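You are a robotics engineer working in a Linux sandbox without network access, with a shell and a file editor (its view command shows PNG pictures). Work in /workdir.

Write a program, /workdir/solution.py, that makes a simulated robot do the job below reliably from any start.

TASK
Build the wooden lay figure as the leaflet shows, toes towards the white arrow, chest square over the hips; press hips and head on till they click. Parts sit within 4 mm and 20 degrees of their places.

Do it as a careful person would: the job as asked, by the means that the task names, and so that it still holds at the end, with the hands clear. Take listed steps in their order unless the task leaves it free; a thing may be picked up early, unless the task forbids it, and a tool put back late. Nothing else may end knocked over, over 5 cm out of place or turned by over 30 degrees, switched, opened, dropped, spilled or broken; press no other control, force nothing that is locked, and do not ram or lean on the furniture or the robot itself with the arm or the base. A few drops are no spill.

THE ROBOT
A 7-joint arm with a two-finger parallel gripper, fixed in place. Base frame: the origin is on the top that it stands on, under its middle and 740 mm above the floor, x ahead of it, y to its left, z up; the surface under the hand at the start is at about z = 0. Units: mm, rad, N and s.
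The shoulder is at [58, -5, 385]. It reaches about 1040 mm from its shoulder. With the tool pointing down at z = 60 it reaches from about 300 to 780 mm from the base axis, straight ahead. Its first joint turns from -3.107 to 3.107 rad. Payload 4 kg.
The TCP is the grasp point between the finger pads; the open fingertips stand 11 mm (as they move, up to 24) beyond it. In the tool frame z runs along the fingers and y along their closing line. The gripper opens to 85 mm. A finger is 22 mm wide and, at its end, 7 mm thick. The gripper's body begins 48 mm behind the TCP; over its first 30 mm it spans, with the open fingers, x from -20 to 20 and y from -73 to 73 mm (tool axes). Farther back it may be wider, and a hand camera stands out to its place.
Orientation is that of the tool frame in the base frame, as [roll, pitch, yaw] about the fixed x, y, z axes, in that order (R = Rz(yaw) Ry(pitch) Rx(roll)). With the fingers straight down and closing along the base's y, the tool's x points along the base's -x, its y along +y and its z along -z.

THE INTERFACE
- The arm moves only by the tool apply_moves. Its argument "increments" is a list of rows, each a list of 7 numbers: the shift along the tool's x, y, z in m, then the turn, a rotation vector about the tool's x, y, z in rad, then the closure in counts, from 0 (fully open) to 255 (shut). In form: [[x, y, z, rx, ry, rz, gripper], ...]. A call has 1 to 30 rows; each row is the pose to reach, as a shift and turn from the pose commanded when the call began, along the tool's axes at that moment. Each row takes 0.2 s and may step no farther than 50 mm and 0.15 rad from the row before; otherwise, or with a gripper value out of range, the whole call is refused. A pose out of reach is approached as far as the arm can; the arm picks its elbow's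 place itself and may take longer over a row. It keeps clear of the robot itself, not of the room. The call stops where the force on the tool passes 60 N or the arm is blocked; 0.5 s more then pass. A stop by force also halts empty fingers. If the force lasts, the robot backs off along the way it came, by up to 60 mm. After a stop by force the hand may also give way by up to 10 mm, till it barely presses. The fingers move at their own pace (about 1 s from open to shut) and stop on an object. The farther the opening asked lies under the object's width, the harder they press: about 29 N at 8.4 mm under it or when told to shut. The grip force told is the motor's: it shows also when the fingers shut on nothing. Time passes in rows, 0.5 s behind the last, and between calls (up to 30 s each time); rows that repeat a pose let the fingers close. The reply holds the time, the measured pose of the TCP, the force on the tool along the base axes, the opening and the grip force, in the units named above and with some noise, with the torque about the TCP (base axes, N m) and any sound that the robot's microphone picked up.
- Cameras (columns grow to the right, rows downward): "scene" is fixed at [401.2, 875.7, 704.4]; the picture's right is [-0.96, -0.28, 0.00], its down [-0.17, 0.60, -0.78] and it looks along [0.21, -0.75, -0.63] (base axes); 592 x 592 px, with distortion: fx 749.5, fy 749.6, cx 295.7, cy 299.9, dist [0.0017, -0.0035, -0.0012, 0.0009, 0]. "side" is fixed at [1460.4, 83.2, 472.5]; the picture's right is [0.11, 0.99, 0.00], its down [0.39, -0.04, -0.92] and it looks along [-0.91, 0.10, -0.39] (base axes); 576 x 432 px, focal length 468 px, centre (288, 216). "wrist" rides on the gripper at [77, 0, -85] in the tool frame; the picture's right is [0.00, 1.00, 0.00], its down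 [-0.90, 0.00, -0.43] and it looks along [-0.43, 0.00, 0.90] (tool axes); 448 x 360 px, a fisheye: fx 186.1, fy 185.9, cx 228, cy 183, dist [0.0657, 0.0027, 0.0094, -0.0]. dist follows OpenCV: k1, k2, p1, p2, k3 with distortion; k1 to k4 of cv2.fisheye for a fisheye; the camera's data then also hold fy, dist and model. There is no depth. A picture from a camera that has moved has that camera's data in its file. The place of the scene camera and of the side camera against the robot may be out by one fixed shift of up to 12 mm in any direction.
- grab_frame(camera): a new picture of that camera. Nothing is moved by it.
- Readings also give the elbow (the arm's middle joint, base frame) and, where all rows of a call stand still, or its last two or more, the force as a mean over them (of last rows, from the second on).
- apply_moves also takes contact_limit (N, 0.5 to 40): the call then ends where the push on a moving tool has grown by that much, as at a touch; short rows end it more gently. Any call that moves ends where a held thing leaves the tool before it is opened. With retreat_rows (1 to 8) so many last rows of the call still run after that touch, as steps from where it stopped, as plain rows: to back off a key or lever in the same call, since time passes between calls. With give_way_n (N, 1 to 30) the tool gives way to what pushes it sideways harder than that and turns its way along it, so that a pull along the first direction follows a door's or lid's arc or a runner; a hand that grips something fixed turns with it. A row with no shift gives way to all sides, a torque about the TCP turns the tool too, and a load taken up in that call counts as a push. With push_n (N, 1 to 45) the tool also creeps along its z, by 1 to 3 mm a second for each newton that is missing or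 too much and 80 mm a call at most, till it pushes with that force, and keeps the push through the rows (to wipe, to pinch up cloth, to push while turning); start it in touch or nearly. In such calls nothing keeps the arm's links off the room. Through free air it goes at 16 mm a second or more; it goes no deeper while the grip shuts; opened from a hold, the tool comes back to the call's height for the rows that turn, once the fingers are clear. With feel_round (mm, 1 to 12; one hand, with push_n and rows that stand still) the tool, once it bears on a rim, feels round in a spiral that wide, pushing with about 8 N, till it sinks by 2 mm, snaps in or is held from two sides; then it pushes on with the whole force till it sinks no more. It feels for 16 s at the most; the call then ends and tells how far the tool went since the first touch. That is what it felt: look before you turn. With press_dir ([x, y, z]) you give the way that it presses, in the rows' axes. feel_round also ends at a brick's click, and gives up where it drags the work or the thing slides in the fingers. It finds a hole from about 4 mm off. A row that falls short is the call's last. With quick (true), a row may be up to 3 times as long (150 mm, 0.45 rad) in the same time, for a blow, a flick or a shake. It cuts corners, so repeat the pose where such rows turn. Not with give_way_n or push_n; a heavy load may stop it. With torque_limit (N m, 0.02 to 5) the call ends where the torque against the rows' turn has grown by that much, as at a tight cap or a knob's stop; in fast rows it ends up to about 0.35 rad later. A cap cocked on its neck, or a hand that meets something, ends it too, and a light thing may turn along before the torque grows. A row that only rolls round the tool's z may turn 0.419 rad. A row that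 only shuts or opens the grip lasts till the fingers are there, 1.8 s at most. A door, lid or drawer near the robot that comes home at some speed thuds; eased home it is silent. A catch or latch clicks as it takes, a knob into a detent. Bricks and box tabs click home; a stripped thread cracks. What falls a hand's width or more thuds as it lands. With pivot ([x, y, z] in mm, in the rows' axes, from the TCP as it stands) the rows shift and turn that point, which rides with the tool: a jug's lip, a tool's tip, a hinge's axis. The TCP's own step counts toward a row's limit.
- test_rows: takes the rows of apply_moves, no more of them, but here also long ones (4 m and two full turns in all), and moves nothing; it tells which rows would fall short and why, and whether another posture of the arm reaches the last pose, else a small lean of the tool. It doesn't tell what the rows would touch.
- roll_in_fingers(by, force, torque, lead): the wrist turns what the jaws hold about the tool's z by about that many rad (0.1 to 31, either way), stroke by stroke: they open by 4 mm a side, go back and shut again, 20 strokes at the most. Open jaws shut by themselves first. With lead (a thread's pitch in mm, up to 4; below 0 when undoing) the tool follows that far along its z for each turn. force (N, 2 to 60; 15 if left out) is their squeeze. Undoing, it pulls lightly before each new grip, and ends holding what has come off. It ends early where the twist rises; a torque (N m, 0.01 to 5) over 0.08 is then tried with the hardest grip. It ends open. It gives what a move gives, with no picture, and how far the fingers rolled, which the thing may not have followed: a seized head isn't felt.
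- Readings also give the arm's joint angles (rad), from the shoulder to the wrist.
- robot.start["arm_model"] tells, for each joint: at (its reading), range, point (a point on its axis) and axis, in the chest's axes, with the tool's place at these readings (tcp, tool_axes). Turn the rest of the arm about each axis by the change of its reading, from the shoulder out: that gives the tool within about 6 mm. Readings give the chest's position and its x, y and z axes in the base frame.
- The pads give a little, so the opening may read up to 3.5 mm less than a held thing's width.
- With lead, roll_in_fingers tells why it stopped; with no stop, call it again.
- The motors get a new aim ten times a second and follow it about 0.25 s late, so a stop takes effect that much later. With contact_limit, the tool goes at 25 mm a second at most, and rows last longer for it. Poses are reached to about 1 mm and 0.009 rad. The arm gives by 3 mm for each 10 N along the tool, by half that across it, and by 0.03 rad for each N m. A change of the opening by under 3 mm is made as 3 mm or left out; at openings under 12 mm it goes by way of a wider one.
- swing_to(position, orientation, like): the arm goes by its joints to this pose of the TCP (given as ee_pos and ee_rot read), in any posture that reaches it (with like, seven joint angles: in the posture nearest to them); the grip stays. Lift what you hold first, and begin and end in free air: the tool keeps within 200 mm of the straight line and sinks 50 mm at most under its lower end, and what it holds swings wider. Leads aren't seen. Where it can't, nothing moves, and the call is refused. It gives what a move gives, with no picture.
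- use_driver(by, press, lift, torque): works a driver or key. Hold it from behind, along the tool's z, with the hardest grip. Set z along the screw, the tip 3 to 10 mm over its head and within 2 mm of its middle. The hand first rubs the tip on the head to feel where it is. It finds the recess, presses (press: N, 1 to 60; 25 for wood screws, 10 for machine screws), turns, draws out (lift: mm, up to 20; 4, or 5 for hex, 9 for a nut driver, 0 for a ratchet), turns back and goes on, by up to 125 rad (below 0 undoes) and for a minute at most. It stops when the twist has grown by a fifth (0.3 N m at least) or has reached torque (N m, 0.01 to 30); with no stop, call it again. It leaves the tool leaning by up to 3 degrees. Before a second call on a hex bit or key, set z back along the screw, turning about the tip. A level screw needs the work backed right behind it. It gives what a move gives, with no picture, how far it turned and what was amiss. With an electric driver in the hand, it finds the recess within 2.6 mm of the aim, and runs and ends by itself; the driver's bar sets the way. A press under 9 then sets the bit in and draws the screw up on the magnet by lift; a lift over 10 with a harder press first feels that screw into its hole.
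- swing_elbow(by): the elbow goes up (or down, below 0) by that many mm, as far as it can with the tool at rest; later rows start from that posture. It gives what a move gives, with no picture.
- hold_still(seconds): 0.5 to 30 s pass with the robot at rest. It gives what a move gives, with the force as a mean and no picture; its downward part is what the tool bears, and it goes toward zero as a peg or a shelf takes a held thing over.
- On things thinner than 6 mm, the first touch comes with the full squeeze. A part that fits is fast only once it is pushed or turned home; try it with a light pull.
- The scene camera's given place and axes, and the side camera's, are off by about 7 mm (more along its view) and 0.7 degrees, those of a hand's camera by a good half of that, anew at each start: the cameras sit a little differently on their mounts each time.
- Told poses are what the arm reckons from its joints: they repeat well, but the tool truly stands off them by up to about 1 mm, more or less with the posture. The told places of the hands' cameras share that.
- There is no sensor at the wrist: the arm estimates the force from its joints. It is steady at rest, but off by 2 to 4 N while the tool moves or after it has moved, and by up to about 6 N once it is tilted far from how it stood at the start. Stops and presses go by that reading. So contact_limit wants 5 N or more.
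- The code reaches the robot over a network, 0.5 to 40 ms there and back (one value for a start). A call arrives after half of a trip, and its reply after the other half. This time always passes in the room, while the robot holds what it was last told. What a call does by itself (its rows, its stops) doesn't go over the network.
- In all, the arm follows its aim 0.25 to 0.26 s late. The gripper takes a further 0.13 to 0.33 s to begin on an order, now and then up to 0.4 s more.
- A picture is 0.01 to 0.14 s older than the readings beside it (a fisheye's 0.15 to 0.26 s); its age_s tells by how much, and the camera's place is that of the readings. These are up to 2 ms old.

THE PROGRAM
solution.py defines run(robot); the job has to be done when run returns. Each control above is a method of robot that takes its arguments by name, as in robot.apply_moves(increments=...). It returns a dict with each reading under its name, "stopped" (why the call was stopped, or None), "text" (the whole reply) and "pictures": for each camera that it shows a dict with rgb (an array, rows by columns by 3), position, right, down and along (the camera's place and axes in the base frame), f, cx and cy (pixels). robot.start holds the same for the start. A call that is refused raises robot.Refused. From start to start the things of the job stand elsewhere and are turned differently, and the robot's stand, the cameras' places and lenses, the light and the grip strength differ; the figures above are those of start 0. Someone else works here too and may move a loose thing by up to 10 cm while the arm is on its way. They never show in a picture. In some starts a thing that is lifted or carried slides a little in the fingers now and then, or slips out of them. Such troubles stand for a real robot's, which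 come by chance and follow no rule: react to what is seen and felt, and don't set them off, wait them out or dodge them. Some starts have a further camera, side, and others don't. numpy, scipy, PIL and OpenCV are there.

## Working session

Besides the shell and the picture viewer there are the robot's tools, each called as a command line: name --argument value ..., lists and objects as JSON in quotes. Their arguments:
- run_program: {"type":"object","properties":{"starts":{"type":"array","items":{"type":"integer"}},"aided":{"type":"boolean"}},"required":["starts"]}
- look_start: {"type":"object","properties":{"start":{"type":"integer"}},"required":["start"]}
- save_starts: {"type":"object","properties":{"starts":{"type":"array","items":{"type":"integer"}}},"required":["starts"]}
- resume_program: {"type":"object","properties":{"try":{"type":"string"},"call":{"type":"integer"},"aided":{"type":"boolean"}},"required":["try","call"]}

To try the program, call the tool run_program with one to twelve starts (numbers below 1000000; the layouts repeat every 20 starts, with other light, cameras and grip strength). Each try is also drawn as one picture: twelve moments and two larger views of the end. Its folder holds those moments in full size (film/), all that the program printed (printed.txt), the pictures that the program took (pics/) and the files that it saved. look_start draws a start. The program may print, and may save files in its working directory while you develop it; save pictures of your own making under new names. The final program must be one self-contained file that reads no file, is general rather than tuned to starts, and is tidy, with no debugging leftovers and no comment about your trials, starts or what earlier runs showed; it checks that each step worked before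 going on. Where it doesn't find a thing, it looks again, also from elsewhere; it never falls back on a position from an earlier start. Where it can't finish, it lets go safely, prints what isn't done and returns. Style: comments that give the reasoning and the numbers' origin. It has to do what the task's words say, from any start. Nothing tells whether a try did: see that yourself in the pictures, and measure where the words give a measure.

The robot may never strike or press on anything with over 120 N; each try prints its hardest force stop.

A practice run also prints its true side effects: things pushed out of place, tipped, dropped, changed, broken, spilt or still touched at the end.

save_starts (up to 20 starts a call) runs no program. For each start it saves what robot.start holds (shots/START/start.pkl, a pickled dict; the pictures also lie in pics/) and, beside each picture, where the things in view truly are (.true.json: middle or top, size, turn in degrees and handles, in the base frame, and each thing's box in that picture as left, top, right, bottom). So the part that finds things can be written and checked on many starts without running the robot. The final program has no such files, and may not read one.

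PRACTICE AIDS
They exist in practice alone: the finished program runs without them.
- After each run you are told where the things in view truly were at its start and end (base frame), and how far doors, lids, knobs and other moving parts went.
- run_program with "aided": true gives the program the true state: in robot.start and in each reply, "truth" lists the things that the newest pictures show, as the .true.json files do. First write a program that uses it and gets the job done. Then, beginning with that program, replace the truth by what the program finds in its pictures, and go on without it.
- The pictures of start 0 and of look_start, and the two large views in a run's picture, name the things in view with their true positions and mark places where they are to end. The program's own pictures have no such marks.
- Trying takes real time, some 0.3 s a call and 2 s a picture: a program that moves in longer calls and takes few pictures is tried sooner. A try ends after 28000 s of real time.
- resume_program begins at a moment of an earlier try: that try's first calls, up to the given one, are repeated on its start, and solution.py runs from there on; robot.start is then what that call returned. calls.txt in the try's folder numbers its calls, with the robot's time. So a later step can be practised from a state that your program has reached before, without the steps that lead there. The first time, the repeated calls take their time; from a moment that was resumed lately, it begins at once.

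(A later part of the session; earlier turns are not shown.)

```bash
cd /workdir; cat src/a_head.py src/b_kin.py src/d_shape.py
```

```text
import functools
import itertools

import cv2
import numpy as np
from scipy import ndimage
from scipy.optimize import least_squares
from scipy.spatial import ConvexHull, cKDTree
from scipy.spatial.transform import Rotation

X, Y, Z = np.eye(3)


# --------------------------------------------------------------------------
# Poses are 4 x 4 matrices, in mm and rad.
# --------------------------------------------------------------------------

def unit(v):
    v = np.asarray(v, float)
    return v / np.maximum(np.linalg.norm(v, axis=-1, keepdims=True), 1e-12)


def frame(rotation=None, position=(0, 0, 0)):
    T = np.eye(4)
    if rotation is not None:
        T[:3, :3] = rotation
    T[:3, 3] = position
    return T


def shift(v):
    return frame(None, v)


def turn(rotvec, about=(0, 0, 0)):
    R = cv2.Rodrigues(np.asarray(rotvec, float))[0]
    return frame(R, np.asarray(about, float) - R @ about)


def axes(y, z, position=(0, 0, 0)):
    """The frame with this z axis whose y axis comes nearest to y."""
    z = unit(z)
    x = unit(np.cross(y, z))
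    return frame(np.column_stack([x, np.cross(z, x), z]), position)


def inv(T):
    return frame(T[:3, :3].T, -T[:3, :3].T @ T[:3, 3])


def apply(T, points):
    return np.asarray(points, float) @ T[:3, :3].T + T[:3, 3]


def rotvec(T):
    return Rotation.from_matrix(T[..., :3, :3]).as_rotvec()


def angle(a, b):
    return np.arccos(np.clip(np.sum(unit(a) * unit(b), axis=-1), -1, 1))


def heading(yaw):
    return np.array([np.cos(yaw), np.sin(yaw), 0.0])


def between(A, B, share):
    """The pose that lies this share of the straight way from A to B."""
    D = inv(A) @ B
    return A @ shift(share * D[:3, 3]) @ turn(share * rotvec(D))


def grid(*ranges):
    return np.stack(np.meshgrid(*ranges, indexing="ij"), -1).reshape(-1, len(ranges)).astype(float)


def span(low, high, step):
    return np.linspace(low, high, max(2, int(np.ceil((high - low) / step)) + 1))


def box_points(low, high, step):
    """Points on the faces of an upright box."""
    points = grid(*[span(a, b, step) for a, b in zip(low, high)])
    return points[(np.isclose(points, low) | np.isclose(points, high)).any(1)]


def thin(points, step):
    """One of the points from each cube of this size."""
    return points[np.unique(np.round(points / step) @ [1, 4096, 4096 ** 2], return_index=True)[1]]


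class Trouble(Exception):
    """A step did not work out; the message says which."""


# --------------------------------------------------------------------------
# The arm: its joints, and the room that it and the hand take up
# --------------------------------------------------------------------------

class Kinematics:
    """Forward and inverse kinematics from robot.start["arm_model"], for many postures at once."""

    def __init__(self, start):
        model = start["arm_model"]
        chest = frame(np.array(start["chest axes"], float).T, start["chest position"])
        self.at = np.array(model["at"], float)
        self.low, self.high = np.array(model["range"], float).T
        self.points = apply(chest, model["point"])
        self.axes = unit(np.array(model["axis"], float) @ chest[:3, :3].T)
        self.cross = np.array([np.cross(np.eye(3), a) for a in self.axes])
        tool = Rotation.from_matrix(np.array(model["tool_axes"], float).T).as_matrix()
        self.tool = chest @ frame(tool, model["tcp"])
        self.upper = np.linalg.norm(self.points[3] - self.points[1])
        self.fore = np.linalg.norm(self.points[5] - self.points[3])
        self.wrist = np.linalg.norm(self.tool[:3, 3] - self.points[5])

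    def forward(self, q):
        """Tool poses, joint points and joint axes."""
        d = np.atleast_2d(q) - self.at
        R, t = np.tile(np.eye(3), (len(d), 1, 1)), np.zeros((len(d), 3))
        points, along = np.zeros((2, len(d), 7, 3))
        for i, K in enumerate(self.cross):
            points[:, i], along[:, i] = R @ self.points[i] + t, R @ self.axes[i]
            R = R @ (np.eye(3) + np.sin(d[:, i, None, None]) * K + (1 - np.cos(d[:, i, None, None])) * (K @ K))
            t = points[:, i] - R @ self.points[i]
        T = np.tile(np.eye(4), (len(d), 1, 1))
        T[:, :3, :3], T[:, :3, 3] = R @ self.tool[:3, :3], R @ self.tool[:3, 3] + t
        return T, points, along

    def solve(self, goals, q, steps=12, margin=0.08):
        """Damped least squares from the postures q; gives the postures, and which of them arrived."""
        q = np.array(np.atleast_2d(q), float)
        goals = np.broadcast_to(goals, (len(q), 4, 4))
        lever = 200.0  # mm that count as much as one rad
        for step in range(steps + 1):
            T, points, along = self.forward(q)
            miss = np.hstack([goals[:, :3, 3] - T[:, :3, 3],
                              lever * rotvec(goals[:, :3, :3] @ T[:, :3, :3].transpose(0, 2, 1))])
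            arrived = np.linalg.norm(miss, axis=1) < 1.0
            if step == steps or arrived.all():
                return q, arrived
            J = np.concatenate([np.cross(along, T[:, None, :3, 3] - points), lever * along], 2)
            move = (J @ np.linalg.solve(J.transpose(0, 2, 1) @ J + 100 * np.eye(6), miss[..., None]))[..., 0]
            move /= np.maximum(1, np.abs(move).max(1, keepdims=True) / 0.4)
            q = np.clip(q + move, self.low + margin, self.high - margin)

    def postures(self, goal):
        """Elbow-up postures for a tool pose: five leans of the elbow, the wrist folded either way."""
        reach = goal[:3, 3] - self.wrist * goal[:3, 2] - self.points[1]
        fold = (reach @ reach - self.upper ** 2 - self.fore ** 2) / (2 * self.upper * self.fore)
        if abs(fold) > 0.995:
            return np.zeros((0, 7))
        bend, bearing = np.arccos(fold), np.arctan2(reach[1], reach[0])
        lift = angle(reach, Z) - np.arctan2(self.fore * np.sin(bend), self.upper + self.fore * fold)
        seeds = np.array([[bearing + 0.6 * lean * np.sin(bend), max(lift, 0.1), lean, bend, 0, 0, 0]
                          for lean in (0, -0.5, 0.5, -1.1, 1.1)])
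        # The last three joints are z-y-z angles of the tool against the stretched-out wrist.
        rest = self.forward(seeds)[0][:, :3, :3].transpose(0, 2, 1) @ goal[:3, :3]
        b = np.arccos(np.clip(rest[:, 2, 2], -1, 1))
        a, c = np.arctan2(rest[:, 1, 2], rest[:, 0, 2]), np.arctan2(rest[:, 2, 1], -rest[:, 2, 0])
        seeds = np.vstack([seeds, seeds])
        seeds[:, 4:] = np.vstack([np.column_stack([-a, -b, -c]), np.column_stack([np.pi - a, b, np.pi - c])])
        seeds = (seeds + np.pi) % (2 * np.pi) - np.pi
        q, arrived = self.solve(goal, np.clip(seeds, self.low + 0.1, self.high - 0.1))
        return q[arrived]

    def strain(self, q):
        """How near postures are to a joint's end or to a stretched elbow; 0 is at ease."""
        room = np.minimum(q - self.low, self.high - q)
        return (np.maximum(0, 1 - room / [0.5, 0.3, 0.5, 0.55, 0.6, 0.3, 0.6]) ** 2).sum(-1)


def finger_tip(width):
    """How far the fingertips stand beyond the TCP: they swing on 57 mm links, from 11 (open) to 24 mm."""
    return np.sqrt(57.15 ** 2 - (width / 2 - 4.9) ** 2) - 32.8


@functools.lru_cache(maxsize=None)
def hand_boxes(width):
    """The hand at this opening, as boxes (low and high corner) in the tool frame."""
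    h, tip = width / 2, finger_tip(width)
    half = [([-11, h, tip - 20], [11, h + 7.5, tip]),
            ([-11, h, tip - 38], [11, h + 13, tip - 20]),
            ([-14, h, tip - 52], [14, h + 26, tip - 38]),
            ([-20, 0, -105], [20, max(h + 31, 60), -48]),
            ([-20, 0.5 * h, -48], [20, h + 31, tip - 48])]
    mirrored = [([a[0], -b[1], a[2]], [b[0], -a[1], b[2]]) for a, b in half]
    body = [([-41, -41, -175], [41, 41, -74]),  # the gripper's housing and the wrist
            ([-60, -20, -112], [-35, 20, -64]),  # a box opposite the camera
            ([35, -17, -120], [100, 17, -80]),  # the camera on its bracket
            ([35, -47, -185], [80, 47, -135])]  # the arm's own camera housing
    return np.array(half + mirrored + body, float)


def box_gap(points, boxes):
    """Distance of each point from the nearest box, negative inside."""
    out = np.abs(points[..., None, :] - boxes.mean(1)) - (boxes[:, 1] - boxes[:, 0]) / 2
    return (np.linalg.norm(np.maximum(out, 0), axis=-1) + np.minimum(out.max(-1), 0)).min(-1)


def segment_gap(points, a, b):
    along = np.clip((points - a) @ (b - a) / ((b - a) @ (b - a)), 0, 1)
    return np.linalg.norm(points - a - along[:, None] * (b - a), axis=1)


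# --------------------------------------------------------------------------
# Shapes of the things
# --------------------------------------------------------------------------

WOODS = ("light", "dark")


class Loft:
    """A solid through cross-sections along its own z axis.

    Each section is (z, half-width in x[, half-width in y[, middle in y]]); power 2 makes it
    an ellipse, a high power a rectangle.
    """

    def __init__(self, colour, sections, power=2.0, place=np.eye(4), sides=32):
        self.colour, self.power, self.place = colour, power, place
        self.sections = np.array([(list(s) + [s[1], 0][len(s) - 2:]) for s in sections], float)
        ends = self.sections[[0, -1]] * [1, 0.001, 0.001, 1]
        z, rx, ry, middle = np.vstack([ends[0], self.sections, ends[1]]).T[..., None]
        t = np.arange(sides) * 2 * np.pi / sides
        size = (np.abs(np.cos(t)) ** power + np.abs(np.sin(t)) ** power) ** (1 / power)
        mesh = np.stack([rx * np.cos(t) / size, ry * np.sin(t) / size + middle, z + 0 * t], -1)
        self.mesh = mesh = apply(place, mesh)
        self.middle = (mesh.min((0, 1)) + mesh.max((0, 1))) / 2
        self.radius = np.linalg.norm(mesh - self.middle, axis=2).max()
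        onward = np.roll(mesh, -1, 1)
        self.normals = unit(np.cross(onward[1:] - mesh[:-1], mesh[1:] - onward[:-1]))
        self.middles = (mesh[1:] + onward[:-1]) / 2
        # Every edge of the mesh, with the two faces that meet in it.
        index = np.arange(mesh.shape[0] * sides).reshape(-1, sides)
        self.edges = np.vstack([
            np.stack([index[1:-1], np.roll(index[1:-1], -1, 1), index[:-2], index[1:-1]], -1).reshape(-1, 4),
            np.stack([index[:-1], index[1:], np.roll(index[:-1], 1, 1), index[:-1]], -1).reshape(-1, 4)])

    def inside(self, points):
        x, y, z = np.moveaxis(apply(inv(self.place), points), -1, 0)
        heights = self.sections[:, 0]
        rx, ry, middle = (np.interp(z, heights, column) for column in self.sections.T[1:])
        hit = (z > heights[0]) & (z < heights[-1]) & (np.abs(x) < rx) & (np.abs(y - middle) < ry)
        hit[hit] = np.abs(x / rx)[hit] ** self.power + np.abs((y - middle) / ry)[hit] ** self.power < 1
        return hit

    def hides(self, eye, points, behind):
        """Whether the lines of sight to the points meet the solid; without behind, only before the points."""
        rays = unit(points - eye)
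        nearest = rays @ (self.middle - eye)
        close = np.linalg.norm(eye + nearest[:, None] * rays - self.middle, axis=1) < self.radius
        hit = np.zeros(len(points), bool)
        if close.any():
            depth = nearest[close, None] + span(-self.radius, self.radius, max(2.5, self.radius / 30))
            met = self.inside(eye + depth[..., None] * rays[close, None]) & (depth > 0)
            if not behind:
                met &= depth < np.linalg.norm(points[close] - eye, axis=1)[:, None] - 1.5
            hit[close] = met.any(1)
        return hit

    def outline(self, eye, step):
        """Points of the outline as seen from eye, about step rad apart, with their outward normals."""
        normals, corners = self.normals.reshape(-1, 3), self.mesh.reshape(-1, 3)
        facing = np.sum(normals * (eye - self.middles.reshape(-1, 3)), 1) > 0
        a, b, left, right = self.edges[facing[self.edges[:, 2]] != facing[self.edges[:, 3]]].T
        length = np.concatenate([[0], np.cumsum(angle(corners[a] - eye, corners[b] - eye))])
        along = np.interp(np.arange(step / 2, length[-1], step), length, np.arange(len(length)))
        i = along.astype(int)
        edge = corners[b[i]] - corners[a[i]]
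        points = corners[a[i]] + (along - i)[:, None] * edge
        out = unit(np.cross(edge, points - eye))
        return points, out * np.sign(np.sum(out * (normals[left[i]] + normals[right[i]]), 1))[:, None]

    def surface(self, step):
        """Points all over the solid, about step mm apart."""
        mesh = self.mesh
        for axis in (0, 1):
            mesh = np.moveaxis(np.concatenate([mesh, mesh[:, :1]], 1) if axis else mesh, axis, 0)
            mesh = np.concatenate([np.linspace(a, b, int(np.linalg.norm(b - a, axis=-1).max() / step * 2) + 2)
                                   for a, b in zip(mesh, mesh[1:])])
        return thin(mesh.reshape(-1, 3), step)


class Shape:
    """A rigid thing made of lofts; holes are (mouth, outward direction), marks are flat painted lofts."""

    def __init__(self, lofts, holes=(), marks=(), step=2.0):
        self.lofts, self.holes, self.marks = lofts, holes, marks
        self.points = np.vstack([loft.surface(step) for loft in lofts])
        corners = np.vstack([loft.mesh.reshape(-1, 3) for loft in lofts])
        self.hull = corners[ConvexHull(corners).vertices]
        self.middle = (corners.min(0) + corners.max(0)) / 2
        self.half = corners.max(0) - self.middle
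        self.radius = np.linalg.norm(corners - self.middle, axis=1).max()
        if any(loft.colour in WOODS for loft in lofts):
            # Probes lie just inside and just outside the wood; the core is its thickest place.
            cells = self.middle + grid(*[np.arange(-half - 7, half + 7, 1.5) for half in self.half])
            solid = np.any([loft.inside(cells) for loft in lofts if loft.colour in WOODS], 0)
            depth = cKDTree(np.vstack([loft.surface(step) for loft in lofts if loft.colour in WOODS])).query(cells)[0]
            self.core = cells[np.argmax(depth * solid)]
            self.probes = [np.random.default_rng(0).permutation(cells[keep])[:70]
                           for keep in (solid & (depth > 1.5) & (depth < 5), ~solid & (depth > 3) & (depth < 7))]

    def inside(self, points):
        return np.any([loft.inside(points) for loft in self.lofts], 0)

    def hides(self, eye, points, behind=True):
        return np.any([loft.hides(eye, points, behind) for loft in self.lofts], 0)


def block(colour, low, high):
    half, middle = np.subtract(high, low) / 2, np.add(high, low) / 2
    return Loft(colour, [(-half[2], *half[:2]), (half[2], *half[:2])], 200, shift(middle), sides=8)


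def rod(low, high, x=0.0, y=0.0):
    return Loft("steel", [(low, 1.2), (low + 1, 1.8), (high - 1, 1.8), (high, 1.2)], place=shift([x, y, 0]), sides=12)


# All sizes were measured on calibrated close-ups. A part's frame is the one that it has in the
# standing figure: z up along its bore or pin, the toes towards -y, the origin where it seats.
BORE = 2.4                          # radius of the holes
LEG_X, SHOULDER_X = 12.4, 21.0      # from the figure's middle to a leg rod and to a shoulder hole
BOARD_TOP, DISC_TOP, ROD_TOP = 9.0, 25.0, 150.0
BOARD_HALF = np.array([320.0, 135.0])
FORWARD, OUTWARD = axes(Z, -Y), axes(Z, X)
SHAPES = {
    "shin": Shape([Loft("light", [(0, 7.2), (6, 7.4), (17.3, 6.2), (33.7, 8.3), (41, 9.1), (62, 7.2)]),
                   Loft("light", [(7, 7.5, 5.9, 5.9), (29.5, 7.2, 2.4, 2.4)], 10, FORWARD)],
                  [(62 * Z, Z), (0 * Z, -Z)]),
    "thigh": Shape([Loft("dark", [(0, 5.8), (5, 7.7)]),
                    Loft("light", [(5, 7.7), (9.4, 8), (22, 9.1), (39.5, 11), (49.8, 10.4), (56, 7.9)])],
                   [(56 * Z, Z)]),
    "hips": Shape([Loft("light", [(0, 23.1, 14.1), (4.5, 26.1, 15.7), (14.8, 25.8, 15.1), (27.7, 18.7, 10.7)], 2.7),
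                   rod(27, 102)], [(x * X, -Z) for x in (-LEG_X, LEG_X)]),
    "ball": Shape([Loft("dark", [(0, 8.7), (4.2, 12.1), (8, 13), (11.8, 12.1), (16, 8.7)])],
                  [(16 * Z, Z), (0 * Z, -Z)]),
    "chest": Shape([Loft("light", [(0, 18.3, 10.8), (13.3, 22.8, 13.8), (33.5, 28.4, 17.3), (50, 28.4, 17.2)], 2.6)],
                   [(x * X + 50 * Z, Z) for x in (-SHOULDER_X, 0, SHOULDER_X)] + [(0 * Z, -Z)]),
    "arm": Shape([Loft("light", [(-93.8, 2.6), (-88.2, 5.5), (-79.4, 5.6), (-73.5, 4.2), (-52.5, 6.2), (-46.3, 5.4),
                                 (-12.6, 7.3), (0, 6)], place=shift(17.3 * X)),
                  Loft("dark", [(-5.5, 4.7, 4.7, 5.7), (-4, 5.7, 5.7, 5.7), (15.6, 5.7, 5.7, 5.7), (21.5, 4.7, 3.4, 3.4)],
                       6, OUTWARD),
                  rod(-22, 0.5)]),
    "head": Shape([Loft("light", [(0, 5.8), (7.8, 6.1), (9.7, 7.7), (15.4, 11.7), (26.7, 14.1), (34.1, 13.3),
                                  (39.9, 9.6), (43, 4.2)])], [(0 * Z, -Z)]),
    # The stand, the board and the leaflet have their origins on the table.
    "stand": Shape([Loft("black", [(BOARD_TOP, 55), (21.2, 55), (DISC_TOP, 50)], sides=96),
                    rod(DISC_TOP - 1, ROD_TOP, -LEG_X), rod(DISC_TOP - 1, ROD_TOP, LEG_X)],
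                   marks=[Loft("white", [(35.3, 12.8, 0.15), (48.5, 0.1, 0.15)], 200, shift(DISC_TOP * Z) @ FORWARD, 8)],
                   step=2.5),
    "board": Shape([block("grey", [*-BOARD_HALF, BOARD_TOP - 1], [*BOARD_HALF, BOARD_TOP])], step=50),
    # On the board: a T-shaped holder and the pins on which the parts may be kept.
    "holder": Shape([block("light", [240, 41, BOARD_TOP], [260, 59, 87]), block("light", [220, 40, 87], [280, 60, 109])],
                    step=4),
    "pins": Shape([rod(BOARD_TOP, BOARD_TOP + height, x, y) for x, y, height in
                   [(-250, 60, 22), (-140, -60, 22), (150, 70, 22), (140, -60, 22),
                    (-140 - LEG_X, 60, 8), (-140 + LEG_X, 60, 8), (250, -70, 8)]]),
    # A wedge; its origin is the middle of its front edge.
    "leaflet": Shape([Loft("white", [(0, 210, 96, 96), (265, 210, 2, 141)], 200, sides=8)], step=12),
}
PARTS = {"shin": 2, "thigh": 2, "hips": 1, "ball": 1, "chest": 1, "arm": 2, "head": 1}
ROUND = ("thigh", "ball", "head")  # turned on a lathe: alike all round
# The turns that leave a part looking the same.
TWINS = {"hips": [np.eye(4), turn(np.pi * Z)], "chest": [np.eye(4), turn(np.pi * Z)],
         "ball": [np.eye(4), turn(np.pi * X, 8 * Z)]}
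# The directions in a part that can point down when it is at rest.
RESTS = {"shin": [(0, 0, -1), (1, 0, 0), (-1, 0, 0)], "thigh": [(0, 0, -1), (1, 0, -0.08), (0, 0, 1)],
         "hips": [(0, 1, 0.05), (0, 1, 0.2), (0, 0, -1)], "ball": [(0, 0, -1), (1, 0, 0)],
         "chest": [(0, 0, -1), (0, 1, -0.1), (0, 0, 1)], "arm": [(0, 1, 0), (0, -1, 0)], "head": [(1, 0, -0.22), (0, 0, -1)]}
```

```bash
cd /workdir; cat src/e_view.py src/f_room.py src/g_drive.py
```

```text
# --------------------------------------------------------------------------
# Pictures, and fitting shapes to them
# --------------------------------------------------------------------------

# The wrist camera's told place in the tool frame.
MOUNT = axes([-0.9026, 0, -0.4304], [-0.4304, 0, 0.9026], [76.85, 0, -84.66])


class Mounting:
    """How a camera truly sits against its told place; all its pictures share this."""

    def __init__(self):
        self.error = np.eye(4)


class View:
    """One picture. For the wrist camera, width is the hand's opening, since the hand shows in it."""

    def __init__(self, picture, mounting, width=None):
        self.rgb, self.mounting, self.width = np.ascontiguousarray(picture["rgb"]), mounting, width
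        told = np.column_stack([picture[name] for name in ("right", "down", "along")])
        self.told = frame(Rotation.from_matrix(told).as_matrix(), picture["position"])
        self.tool = self.told @ inv(MOUNT)
        self.focal = np.array([picture["f"], picture.get("fy", picture["f"])], float)
        self.centre = np.array([picture["cx"], picture["cy"]], float)
        self.fisheye = picture.get("model") == "fisheye"
        self.lens = np.array(picture.get("dist", np.zeros(5)), float)
        self.field = self.maps = None
        self.carried = []  # the part in the hand, where it was for this picture
        lab = cv2.cvtColor(self.rgb.astype(np.float32) / 255, cv2.COLOR_RGB2Lab)
        # Shading changes lightness more than colour, so colour counts double.
        self.lab = cv2.GaussianBlur(lab, (0, 0), 0.6) * np.float32([1, 2, 2])

    @property
    def pose(self):
        return self.told @ self.mounting.error

    @property
    def eye(self):
        return self.pose[:3, 3]

    def pixels(self, local):
        """Where points given in the camera's frame show in the picture."""
        k, flat = self.lens, np.linalg.norm(local[..., :2], axis=-1, keepdims=True) + 1e-9
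        if self.fisheye:
            t = np.arctan2(flat, local[..., 2:])
            xy = local[..., :2] / flat * t * (1 + t ** 2 * (k[0] + t ** 2 * (k[1] + t ** 2 * (k[2] + t ** 2 * k[3]))))
        else:
            xy = local[..., :2] / np.maximum(local[..., 2:], 1e-3)
            r2 = np.minimum(np.sum(xy ** 2, -1, keepdims=True), 1)
            xy = xy * (1 + r2 * (k[0] + r2 * k[1]) + 2 * (xy @ k[[3, 2]])[..., None]) + r2 * k[[3, 2]]
        return xy * self.focal + self.centre

    def project(self, points):
        return self.pixels(apply(inv(self.pose), points))

    def shows(self, points, border=3):
        """Whether the points lie in the picture and are not behind the hand."""
        uv = self.project(points)
        seen = ((uv > border) & (uv < np.array(self.rgb.shape[1::-1]) - 1 - border)).all(-1)
        if self.fisheye:
            seen &= np.linalg.norm(uv - self.centre, axis=-1) < 0.48 * self.rgb.shape[1] - border
        if self.width is not None:
            seen[seen] = ~behind_hand(apply(inv(self.tool), self.eye), apply(inv(self.tool), points[seen]), self.width)
        return seen

    def open_field(self):
        """A mask of the pixels that show the room, not the lens's rim or the hand."""
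        if self.field is None:
            self.field = np.ones(self.rgb.shape[:2], np.uint8)
            if self.fisheye:
                self.field[:] = 0
                cv2.circle(self.field, tuple(map(int, self.centre)), int(0.48 * self.rgb.shape[1]), 1, -1)
            if self.width is not None:
                for low, high in hand_boxes(self.width)[:10]:
                    uv = self.project(apply(self.tool, box_points(low - 2, high + 2, 15)))
                    cv2.fillConvexPoly(self.field, cv2.convexHull(uv.astype(np.int32)), 0)
            self.field = self.field > 0
        return self.field

    def silhouette(self, points):
        """A mask of the pixels that the convex solid through these points covers."""
        rays = unit(apply(inv(self.pose), points))
        mask = np.zeros(self.rgb.shape[:2], np.uint8)
        cv2.fillConvexPoly(mask, cv2.convexHull(np.int32(self.pixels(rays) * 8)), 1, shift=3)
        return mask > 0

    def sample(self, image, uv):
        """The image's values at a two-dimensional array of pixel places."""
        uv = uv.astype(np.float32)
        return cv2.remap(image, uv[..., 0], uv[..., 1], cv2.INTER_LINEAR, borderMode=cv2.BORDER_REPLICATE)

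    def find_edges(self, uv, normals, reach):
        """For each line through uv along its normal: how far off the best edge lies (px), and its strength."""
        offsets = np.arange(-reach - 1, reach + 1.1, 0.5)
        lines = uv[:, None] + offsets[:, None] * normals[:, None]
        aside = 0.7 * normals[:, None, ::-1] * [1, -1]
        colour = (self.sample(self.lab, lines + aside) + self.sample(self.lab, lines - aside)) / 2
        slope, offsets = np.linalg.norm(colour[:, 2:] - colour[:, :-2], axis=2), offsets[1:-1]
        peak = (slope[:, 1:-1] >= slope[:, :-2]) & (slope[:, 1:-1] > slope[:, 2:])
        worth = peak * np.sqrt(slope[:, 1:-1]) * np.exp(-(offsets[1:-1] / reach) ** 2)
        rows, best = np.arange(len(uv)), worth.argmax(1) + 1
        before, top, after = (slope[rows, best + i] for i in (-1, 0, 1))
        fine = np.clip(0.5 * (before - after) / np.minimum(before - 2 * top + after, -1e-6), -1, 1)
        return offsets[best] + 0.5 * fine, top * (worth.max(1) > 0)

    def find_hole(self, uv, radius, reach):
        """The middle of the dark spot of about this radius (px) within reach of uv, or None."""
        half = int(reach + 3 * radius + 3)
        middle = np.round(uv)
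        around = grid(*[np.arange(-half, half + 1)] * 2)[:, ::-1].reshape(2 * half + 1, -1, 2)
        red = self.sample(self.rgb[..., 0], middle + around).astype(np.float32)
        size = 2 * int(1.5 * radius + 1.5) + 1
        filled = cv2.morphologyEx(red, cv2.MORPH_CLOSE, cv2.getStructuringElement(cv2.MORPH_ELLIPSE, (size, size)))
        dark = (filled - red) / (filled + 10)
        score = cv2.GaussianBlur(dark, (0, 0), radius / 2) * (np.linalg.norm(around, axis=2) < reach + 1)
        best = np.unravel_index(score.argmax(), score.shape)
        if score[best] < 0.28:
            return None
        weight = np.maximum(dark - 0.3 * dark[best], 0) * (np.linalg.norm(around - around[best], axis=2) < radius + 2.5)
        return middle + np.tensordot(weight, around, 2) / weight.sum()


def behind_hand(eye, points, width):
    """Whether the fingers or the palm lie between eye and the points (all in the tool frame)."""
    boxes = hand_boxes(width)[:10] + [[-1.0], [1.0]]
    rays = points - eye
    rays = np.where(np.abs(rays) < 1e-6, 1e-6, rays)
    ends = (boxes - eye)[None] / rays[:, None, None]
    enter, leave = ends.min(2).max(2), ends.max(2).min(2)
    return ((enter < leave) & (enter < 1) & (leave > 0)).any(1)


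class Body:
    """A shape at a pose."""

    def __init__(self, kind, pose):
        self.kind, self.shape, self.pose = kind, SHAPES[kind], pose

    @property
    def middle(self):
        return apply(self.pose, self.shape.middle)

    def cloud(self):
        return apply(self.pose, self.shape.points)

    def hides(self, eye, points, behind=True):
        back = inv(self.pose)
        return self.shape.hides(apply(back, eye), apply(back, points), behind)

    def outline(self, view, others=(), spacing=2.0):
        """The visible outline in a picture: points, outward normals, and each point's colour."""
        eye, found = apply(inv(self.pose), view.eye), []
        for loft in list(self.shape.lofts) + list(self.shape.marks):
            points, normals = loft.outline(eye, spacing / view.focal[0])
            # Wood in front of the same wood gives no edge to speak of; steel and paint always do.
            free = ~self.shape.hides(eye, points + 0.8 * normals, loft.colour in WOODS)
            found.append((points[free], normals[free], np.full(free.sum(), loft.colour)))
        points, normals, colours = map(np.concatenate, zip(*found))
        points, normals = apply(self.pose, points), normals @ self.pose[:3, :3].T
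        seen = view.shows(points)
        for other in [*others, *view.carried]:
            if other is not self:
                seen[seen] = ~other.hides(view.eye, points[seen] + normals[seen], other.kind in PARTS)
        return points[seen], normals[seen], colours[seen]

    def measure(self, view, others, reach):
        """Compare the body with a picture.

        Gives rows of (point, direction in the picture, miss along it in px, weight), and the
        share of the outline that has an edge within a pixel.
        """
        points, normals, colours = self.outline(view, others)
        if len(points) < 8:
            return np.zeros((0, 7)), (0, 0)
        uv = view.project(points)
        across = unit(view.project(points + 0.1 * normals) - uv)
        miss, strength = view.find_edges(uv, across, reach)
        # Neighbouring points err alike (shading, a slightly wrong shape), so each counts for little.
        weight = np.clip((strength - 1.5) / 6, 0, 1) * np.where(colours == "steel", 0.6, 1.0)
        rows = [np.column_stack([points, across, miss, weight])]
        wood = colours != "steel"
        tally = np.sum((np.abs(miss) < 1) * np.clip((strength - 1) / 3, 0, 1) * wood), wood.sum()
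        for mouth, outward in self.shape.holes:
            mouth, outward = apply(self.pose, [mouth]), self.pose[:3, :3] @ outward
            radius = BORE * view.focal[0] / np.linalg.norm(view.eye - mouth)
            rim = mouth + outward + 4 * np.vstack([self.pose[:3, :2].T, -self.pose[:3, :2].T])
            if (radius < 1.4 or angle(outward, view.eye - mouth[0]) > 1.05 or not view.shows(rim).all()
                    or any(other.hides(view.eye, rim, False).any() for other in [self, *others, *view.carried])):
                continue
            spot = view.find_hole(view.project(mouth[0]), radius, reach)
            if spot is not None:
                rows.append(np.column_stack([mouth[[0, 0]], np.eye(2), spot - view.project(mouth[0]), [30, 30]]))
        return np.vstack(rows), tally


class Group:
    """Bodies that are fitted as one rigid thing."""

    def __init__(self, bodies):
        self.bodies, self.shape = bodies, bodies[0].shape

    @property
    def pose(self):
        return self.bodies[0].pose

    @pose.setter
    def pose(self, pose):
        move = pose @ inv(self.pose)
        for body in self.bodies:
            body.pose = move @ body.pose

    @property
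    def middle(self):
        return self.bodies[0].middle

    def measure(self, view, others, reach):
        rows, tallies = zip(*[body.measure(view, others, reach) for body in self.bodies])
        return np.vstack(rows), np.sum(tallies, 0)


def pixel_slopes(view, rows):
    """How the measured direction of each row changes as its point moves (px per mm, base axes)."""
    uv = view.project(rows[:, :3])
    return np.column_stack([np.sum((view.project(rows[:, :3] + 0.05 * e) - uv) * rows[:, 3:5], 1) / 0.05
                            for e in np.eye(3)])


def fit(bodies, views, others=(), reaches=(6, 4, 3, 2, 2), doubt=(10, 0.3), hold=None, mounting=None):
    """Move the bodies till their outlines and holes agree with the pictures.

    doubt (mm, rad) is how far off the present poses may be. hold(body) may give further rows
    (slopes against the body's shift and turn, and the miss), such as that it rests on the table.
    With a mounting, that camera's error is fitted too. Gives each body's share of matched outline.
    """
    first = [body.pose for body in bodies]
    size = 6 * len(bodies) + 6
    for reach in reaches:
        slopes, misses, weights, tallies = [np.zeros((0, size))], [[]], [[]], np.zeros((len(bodies), 2))
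        for i, body in enumerate(bodies):
            for view in views:
                rows, tally = body.measure(view, others, reach)
                tallies[i] += tally
                g = pixel_slopes(view, rows)
                J = np.zeros((len(rows), size))
                J[:, 6 * i:6 * i + 6] = np.hstack([g, np.cross(rows[:, :3] - body.middle, g)])
                if view.mounting is mounting:
                    R = view.pose[:3, :3]
                    J[:, -6:] = -np.hstack([g @ R, np.cross(rows[:, :3] - view.eye, g) @ R])
                slopes.append(J), misses.append(rows[:, 5]), weights.append(rows[:, 6])
        J, miss, weight = map(np.concatenate, (slopes, misses, weights))
        A, b = np.zeros((size, size)), np.zeros(size)
        for i, body in enumerate(bodies):
            own = slice(6 * i, 6 * i + 6)
            back = np.concatenate([apply(first[i], body.shape.middle) - body.middle, rotvec(first[i] @ inv(body.pose))])
            rows = np.column_stack([np.eye(6), back]) / np.repeat(doubt, 3)[:, None]
            if hold:
                rows = np.vstack([rows, hold(body)])
            A[own, own], b[own] = rows[:, :6].T @ rows[:, :6], rows[:, :6].T @ rows[:, 6]
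        A[-6:, -6:] = np.diag(np.repeat([5.0, 0.01], 3) ** -2)
        step = np.zeros(size)
        for scale in np.geomspace(reach, max(0.5, reach / 5), 6):
            w = weight / (1 + ((miss - J @ step) / scale) ** 2) ** 2
            step = np.linalg.solve(A + J.T @ (J * w[:, None]), b + J.T @ (miss * w))
        for body, move in zip(bodies, step.reshape(-1, 6)):
            body.pose = shift(move[:3]) @ turn(move[3:], body.middle) @ body.pose
        if mounting:
            mounting.error = mounting.error @ shift(step[-6:-3]) @ turn(step[-3:])
    return tallies[:, 0] / np.maximum(tallies[:, 1], 1)


# --------------------------------------------------------------------------
# Keeping clear, and moving
# --------------------------------------------------------------------------

CUBE = grid([0, 1], [0, 1], [0, 1])


class Room:
    """What stands on the table, as clouds of points, and how far the robot is from it."""

    def __init__(self, kinematics):
        self.kin = kinematics
        # The robot's own mounting plate and mast.
        self.clouds = {"robot": np.vstack([box_points([-105, -175, 0], [115, 210, 105], 20),
                                           box_points([-95, 135, 105], [-45, 185, 900], 25)])}
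        self.board = None

    def ground(self, points, rim=0.0):
        """Height of the board or the table under the points; rim widens the board."""
        points = np.asarray(points, float)
        if self.board is None:
            return np.full(points.shape[:-1], BOARD_TOP)
        local = apply(inv(self.board.pose), points)[..., :2]
        return np.where((np.abs(local) < BOARD_HALF + rim).all(-1), BOARD_TOP, 0.0)

    def points(self, skip=()):
        return np.vstack([cloud for name, cloud in self.clouds.items() if name not in skip])

    def note(self, *bodies):
        for body in bodies:
            self.clouds[body] = body.cloud()

    @staticmethod
    def around(points, spots):
        """The points that a hand working at one of the spots could meet; far ones are thinned out."""
        distance = cKDTree(spots).query(points)[0]
        return np.vstack([points[distance < 70], thin(points[(distance >= 70) & (distance < 290)], 5.0)])

    @staticmethod
    def gap(poses, boxes, points, enough=20.0, too_close=-np.inf):
        """Least distance (up to enough) of boxes that ride with the poses from the points."""
        least = enough
        low, high = boxes[:, 0].min(0) - enough, boxes[:, 1].max(0) + enough
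        for T in np.reshape(poses, (-1, 4, 4)):
            local = (points - T[:3, 3]) @ T[:3, :3]
            local = local[((local > low) & (local < high)).all(1)]
            if len(local):
                least = min(least, box_gap(local, boxes).min())
            if least < too_close:
                break
        return least

    def floor_gaps(self, poses, boxes):
        """For each pose, the least height of the boxes' corners over the board or the table."""
        corners = (boxes[:, None, 0] + CUBE * (boxes[:, None, 1] - boxes[:, None, 0])).reshape(-1, 3)
        poses = np.reshape(poses, (-1, 4, 4))
        corners = corners @ poses[:, :3, :3].transpose(0, 2, 1) + poses[:, None, :3, 3]
        return (corners[..., 2] - self.ground(corners, 1.0)).min(1)

    def floor_gap(self, poses, boxes):
        return self.floor_gaps(poses, boxes).min()

    def arm_gap(self, q, points):
        """Least distance of the links, taken as 100 mm thick, from the points and the table."""
        T, joints, _ = self.kin.forward(q)
        chain = np.concatenate([joints[:, [3, 5]], (T[:, :3, 3] - 175 * T[:, :3, 2])[:, None]], 1)
        spots = np.concatenate([chain[:, i] + s * (chain[:, i + 1] - chain[:, i])
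                                for i in (0, 1) for s in np.linspace(0, 1, 8)])
        tall = points[points[:, 2] > spots[:, 2].min() - 100]
        return min(cKDTree(tall).query(spots)[0].min() if len(tall) else 100, spots[:, 2].min() - BOARD_TOP) - 50


def closure_for(width):
    """The closure in counts that gives this opening: 0 is 85 mm, 255 is shut."""
    return int(np.clip(round((85.1 - width) / 0.332), 0, 255))


class Driver:
    """Moves the arm clear of what the room holds, works the fingers and takes pictures."""

    CLEAR = 10.0  # mm kept round the hand and its load on the way between places

    def __init__(self, robot):
        self.robot, self.reading = robot, robot.start
        self.kin = Kinematics(robot.start)
        self.room = Room(self.kin)
        self.mountings = {camera: Mounting() for camera in ("wrist", "scene", "side")}
        self.closure = 0
        self.load = np.zeros((0, 2, 3))  # boxes round the held part, in the tool frame
        self.aim, self.drift = self.told, np.eye(4)

    @property
    def joints(self):
        return np.array(self.reading["joint angles"], float)

    @property
    def width(self):
        return float(self.reading["gripper_width"])

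    @property
    def told(self):
        return frame(Rotation.from_euler("xyz", self.reading["ee_rot"]).as_matrix(), self.reading["ee_pos"])

    @property
    def tool(self):
        """The tool's pose. The camera's told place is the finer reading, so the last picture trims it."""
        return self.told @ self.drift

    def boxes(self):
        return np.concatenate([hand_boxes(self.width), self.load])

    def rest(self, seconds=0.5):
        self.reading = self.robot.hold_still(seconds=seconds)

    def look(self, camera="wrist"):
        """A picture, after a rest that is longer than a picture's age."""
        self.rest()
        picture = self.robot.grab_frame(camera=camera)["pictures"][camera]
        if camera != "wrist":
            return View(picture, self.mountings[camera])
        view = View(picture, self.mountings[camera], self.width)
        self.drift = inv(self.told) @ view.tool
        return view

    def grip(self, width):
        self.closure = closure_for(width)
        self.move(np.zeros((1, 6)))

    def move(self, rows, **options):
        """Run rows of (shift in mm, turn); tells whether something stopped them."""
        self.reading = self.robot.apply_moves(
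            increments=[[*map(float, row[:3] / 1000), *map(float, row[3:]), self.closure] for row in rows], **options)
        stopped = self.reading["stopped"] is not None
        self.aim = self.aim @ frame(turn(rows[-1][3:])[:3, :3], rows[-1][:3])
        # Rows count from the commanded pose, which the arm follows in steps of 1 mm and 0.009 rad.
        # Keeping track of it saves adding that error twice; after a stop it is no longer known.
        miss = inv(self.aim) @ self.told
        if stopped or "push_n" in options or np.linalg.norm(miss[:3, 3]) > 2.5 or np.linalg.norm(rotvec(miss)) > 0.025:
            self.aim = self.told
        return stopped

    def glide(self, goal, step=30.0, **options):
        """A straight move with rows of at most step mm; tells whether something stopped it."""
        way = inv(self.aim @ self.drift) @ goal
        way = np.concatenate([way[:3, 3], rotvec(way)])
        count = int(np.clip(np.ceil(max(np.linalg.norm(way[:3]) / step, np.linalg.norm(way[3:]) / 0.12)), 1, 30))
        return self.move(np.outer(np.arange(1, count + 1) / count, way), **options)

    def track(self, q, poses):
        """The postures that follow the poses from q on, or None where the arm can't."""
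        postures = []
        for goal in poses:
            found, arrived = self.kin.solve(goal, q)
            if not arrived[0] or np.abs(found[0] - q).max() > 1.0:
                return None
            q = found[0]
            postures.append(q)
        return np.array(postures)

    def free(self, a, b, points, margin):
        """Whether the swing from posture a to b is clear."""
        ends = self.kin.forward([a, (a + b) / 2, b])[0]
        way = np.linalg.norm(np.diff(ends[:, :3, 3], axis=0), axis=1).sum()
        q = np.linspace(a, b, int(max(way / 12, np.abs(a - b).max() / 0.08)) + 2)
        poses, boxes = self.kin.forward(q)[0], self.boxes()
        return (self.room.floor_gap(poses, boxes) > margin and self.room.arm_gap(q, points) > margin
                and self.room.gap(poses, boxes, points, margin + 1, margin) > margin)

    def route(self, goal):
        """Postures to swing through to reach the posture goal: straight, or over what is in the way."""
        points, ends = self.room.points(), np.array([self.joints, goal])
        poses = self.kin.forward(ends)[0]
        # An end that is itself close to something sets the margin for the leg that touches it.
        margins = [min(self.CLEAR, 0.7 * min(self.room.gap(T, self.boxes(), points), self.room.floor_gap(T, self.boxes())))
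                   for T in poses]
        if margins[1] < 1.0:
            return None
        if min(margins) > 0.6 * self.CLEAR and self.free(*ends, points, min(margins)):
            return [goal]
        for height in sorted({*(poses[:, 2, 3].max() + 40, poses[:, 2, 3].min() + 60), 200, 290, 380, 470}):
            legs = [self.climb(q, T, height, points, margin) for q, T, margin in zip(ends, poses, margins)]
            if all(legs) and self.free(legs[0][-1], legs[1][-1], points, min(self.CLEAR, 1.4 * max(margins))):
                return legs[0][1:] + legs[1][::-1]
        return None

    def climb(self, q, T, height, points, margin):
        """A clear way from posture q up to a TCP height: straight up, or drawn in towards the robot."""
        rise = height - T[2, 3]
        if rise < 5:
            return [q]
        inward = -unit(T[:3, 3] * [1, 1, 0])
        for way in (Z, Z + 0.6 * inward, Z - 0.5 * T[:3, 2], Z - 0.6 * inward):
            top = self.track(q, [shift(way / way[2] * rise * s) @ T for s in (0.33, 0.67, 1)])
            if top is not None and self.free(q, top[-1], points, margin):
                return [q, top[-1]]
        return None

    def swing(self, route):
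        """Swing through the postures, in steps short enough for the robot's limits on a swing's path."""
        for goal in route:
            begin = self.joints
            if np.abs(goal - begin).max() < 0.004:
                continue
            for count in range(int(np.ceil(np.abs(goal - begin).max() / 1.3)), 30):
                q = np.linspace(begin, goal, 2 * count + 1)
                spots = self.kin.forward(q)[0][:, :3, 3]
                bow = spots[1::2] - (spots[:-1:2] + spots[2::2]) / 2
                if np.linalg.norm(bow, axis=1).max() < 100 and bow[:, 2].min() > -30:
                    break
            for posture, T in zip(q[2::2], self.kin.forward(q[2::2])[0]):
                try:
                    self.reading = self.robot.swing_to(
                        position=T[:3, 3].tolist(), like=posture.tolist(),
                        orientation=Rotation.from_matrix(T[:3, :3]).as_euler("xyz").tolist())
                except self.robot.Refused as refusal:
                    raise Trouble(f"the robot refused a swing ({refusal})") from None
                self.aim = T
                if self.reading["stopped"] or np.linalg.norm(self.tool[:3, 3] - T[:3, 3]) > 10:
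                    self.aim = self.told
                    raise Trouble(f"a swing ended early ({self.reading['stopped']})")

    def effort(self, q, begin=None):
        """What speaks against postures: the way there and their nearness to the joints' ends."""
        way = np.abs(q - (self.joints if begin is None else begin)) @ [1.5, 1.5, 0.7, 1, 0.6, 0.8, 0.4]
        return 0.3 * way + 2 * self.kin.strain(q) + 0.25 * np.abs(q[..., 2])

    def go_to_any(self, choices, tries=12):
        """Swing to the best of the (cost, tool pose) choices that is clear and in reach; tells if one was."""
        points, boxes, found = self.room.points(), self.boxes(), []
        for cost, T in sorted(choices, key=lambda choice: choice[0]):
            if len(found) >= tries or (found and cost > min(found)[0]):
                break
            if self.room.floor_gap(T, boxes) > self.CLEAR and self.room.gap(T, boxes, points) > self.CLEAR:
                q = self.kin.postures(T)
                if len(q):
                    efforts = self.effort(q)
                    found.append((cost + efforts.min(), q[efforts.argmin()].tolist()))
        for _, q in sorted(found):
            route = self.route(np.array(q))
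            if route:
                self.swing(route)
                return True
        return False
```

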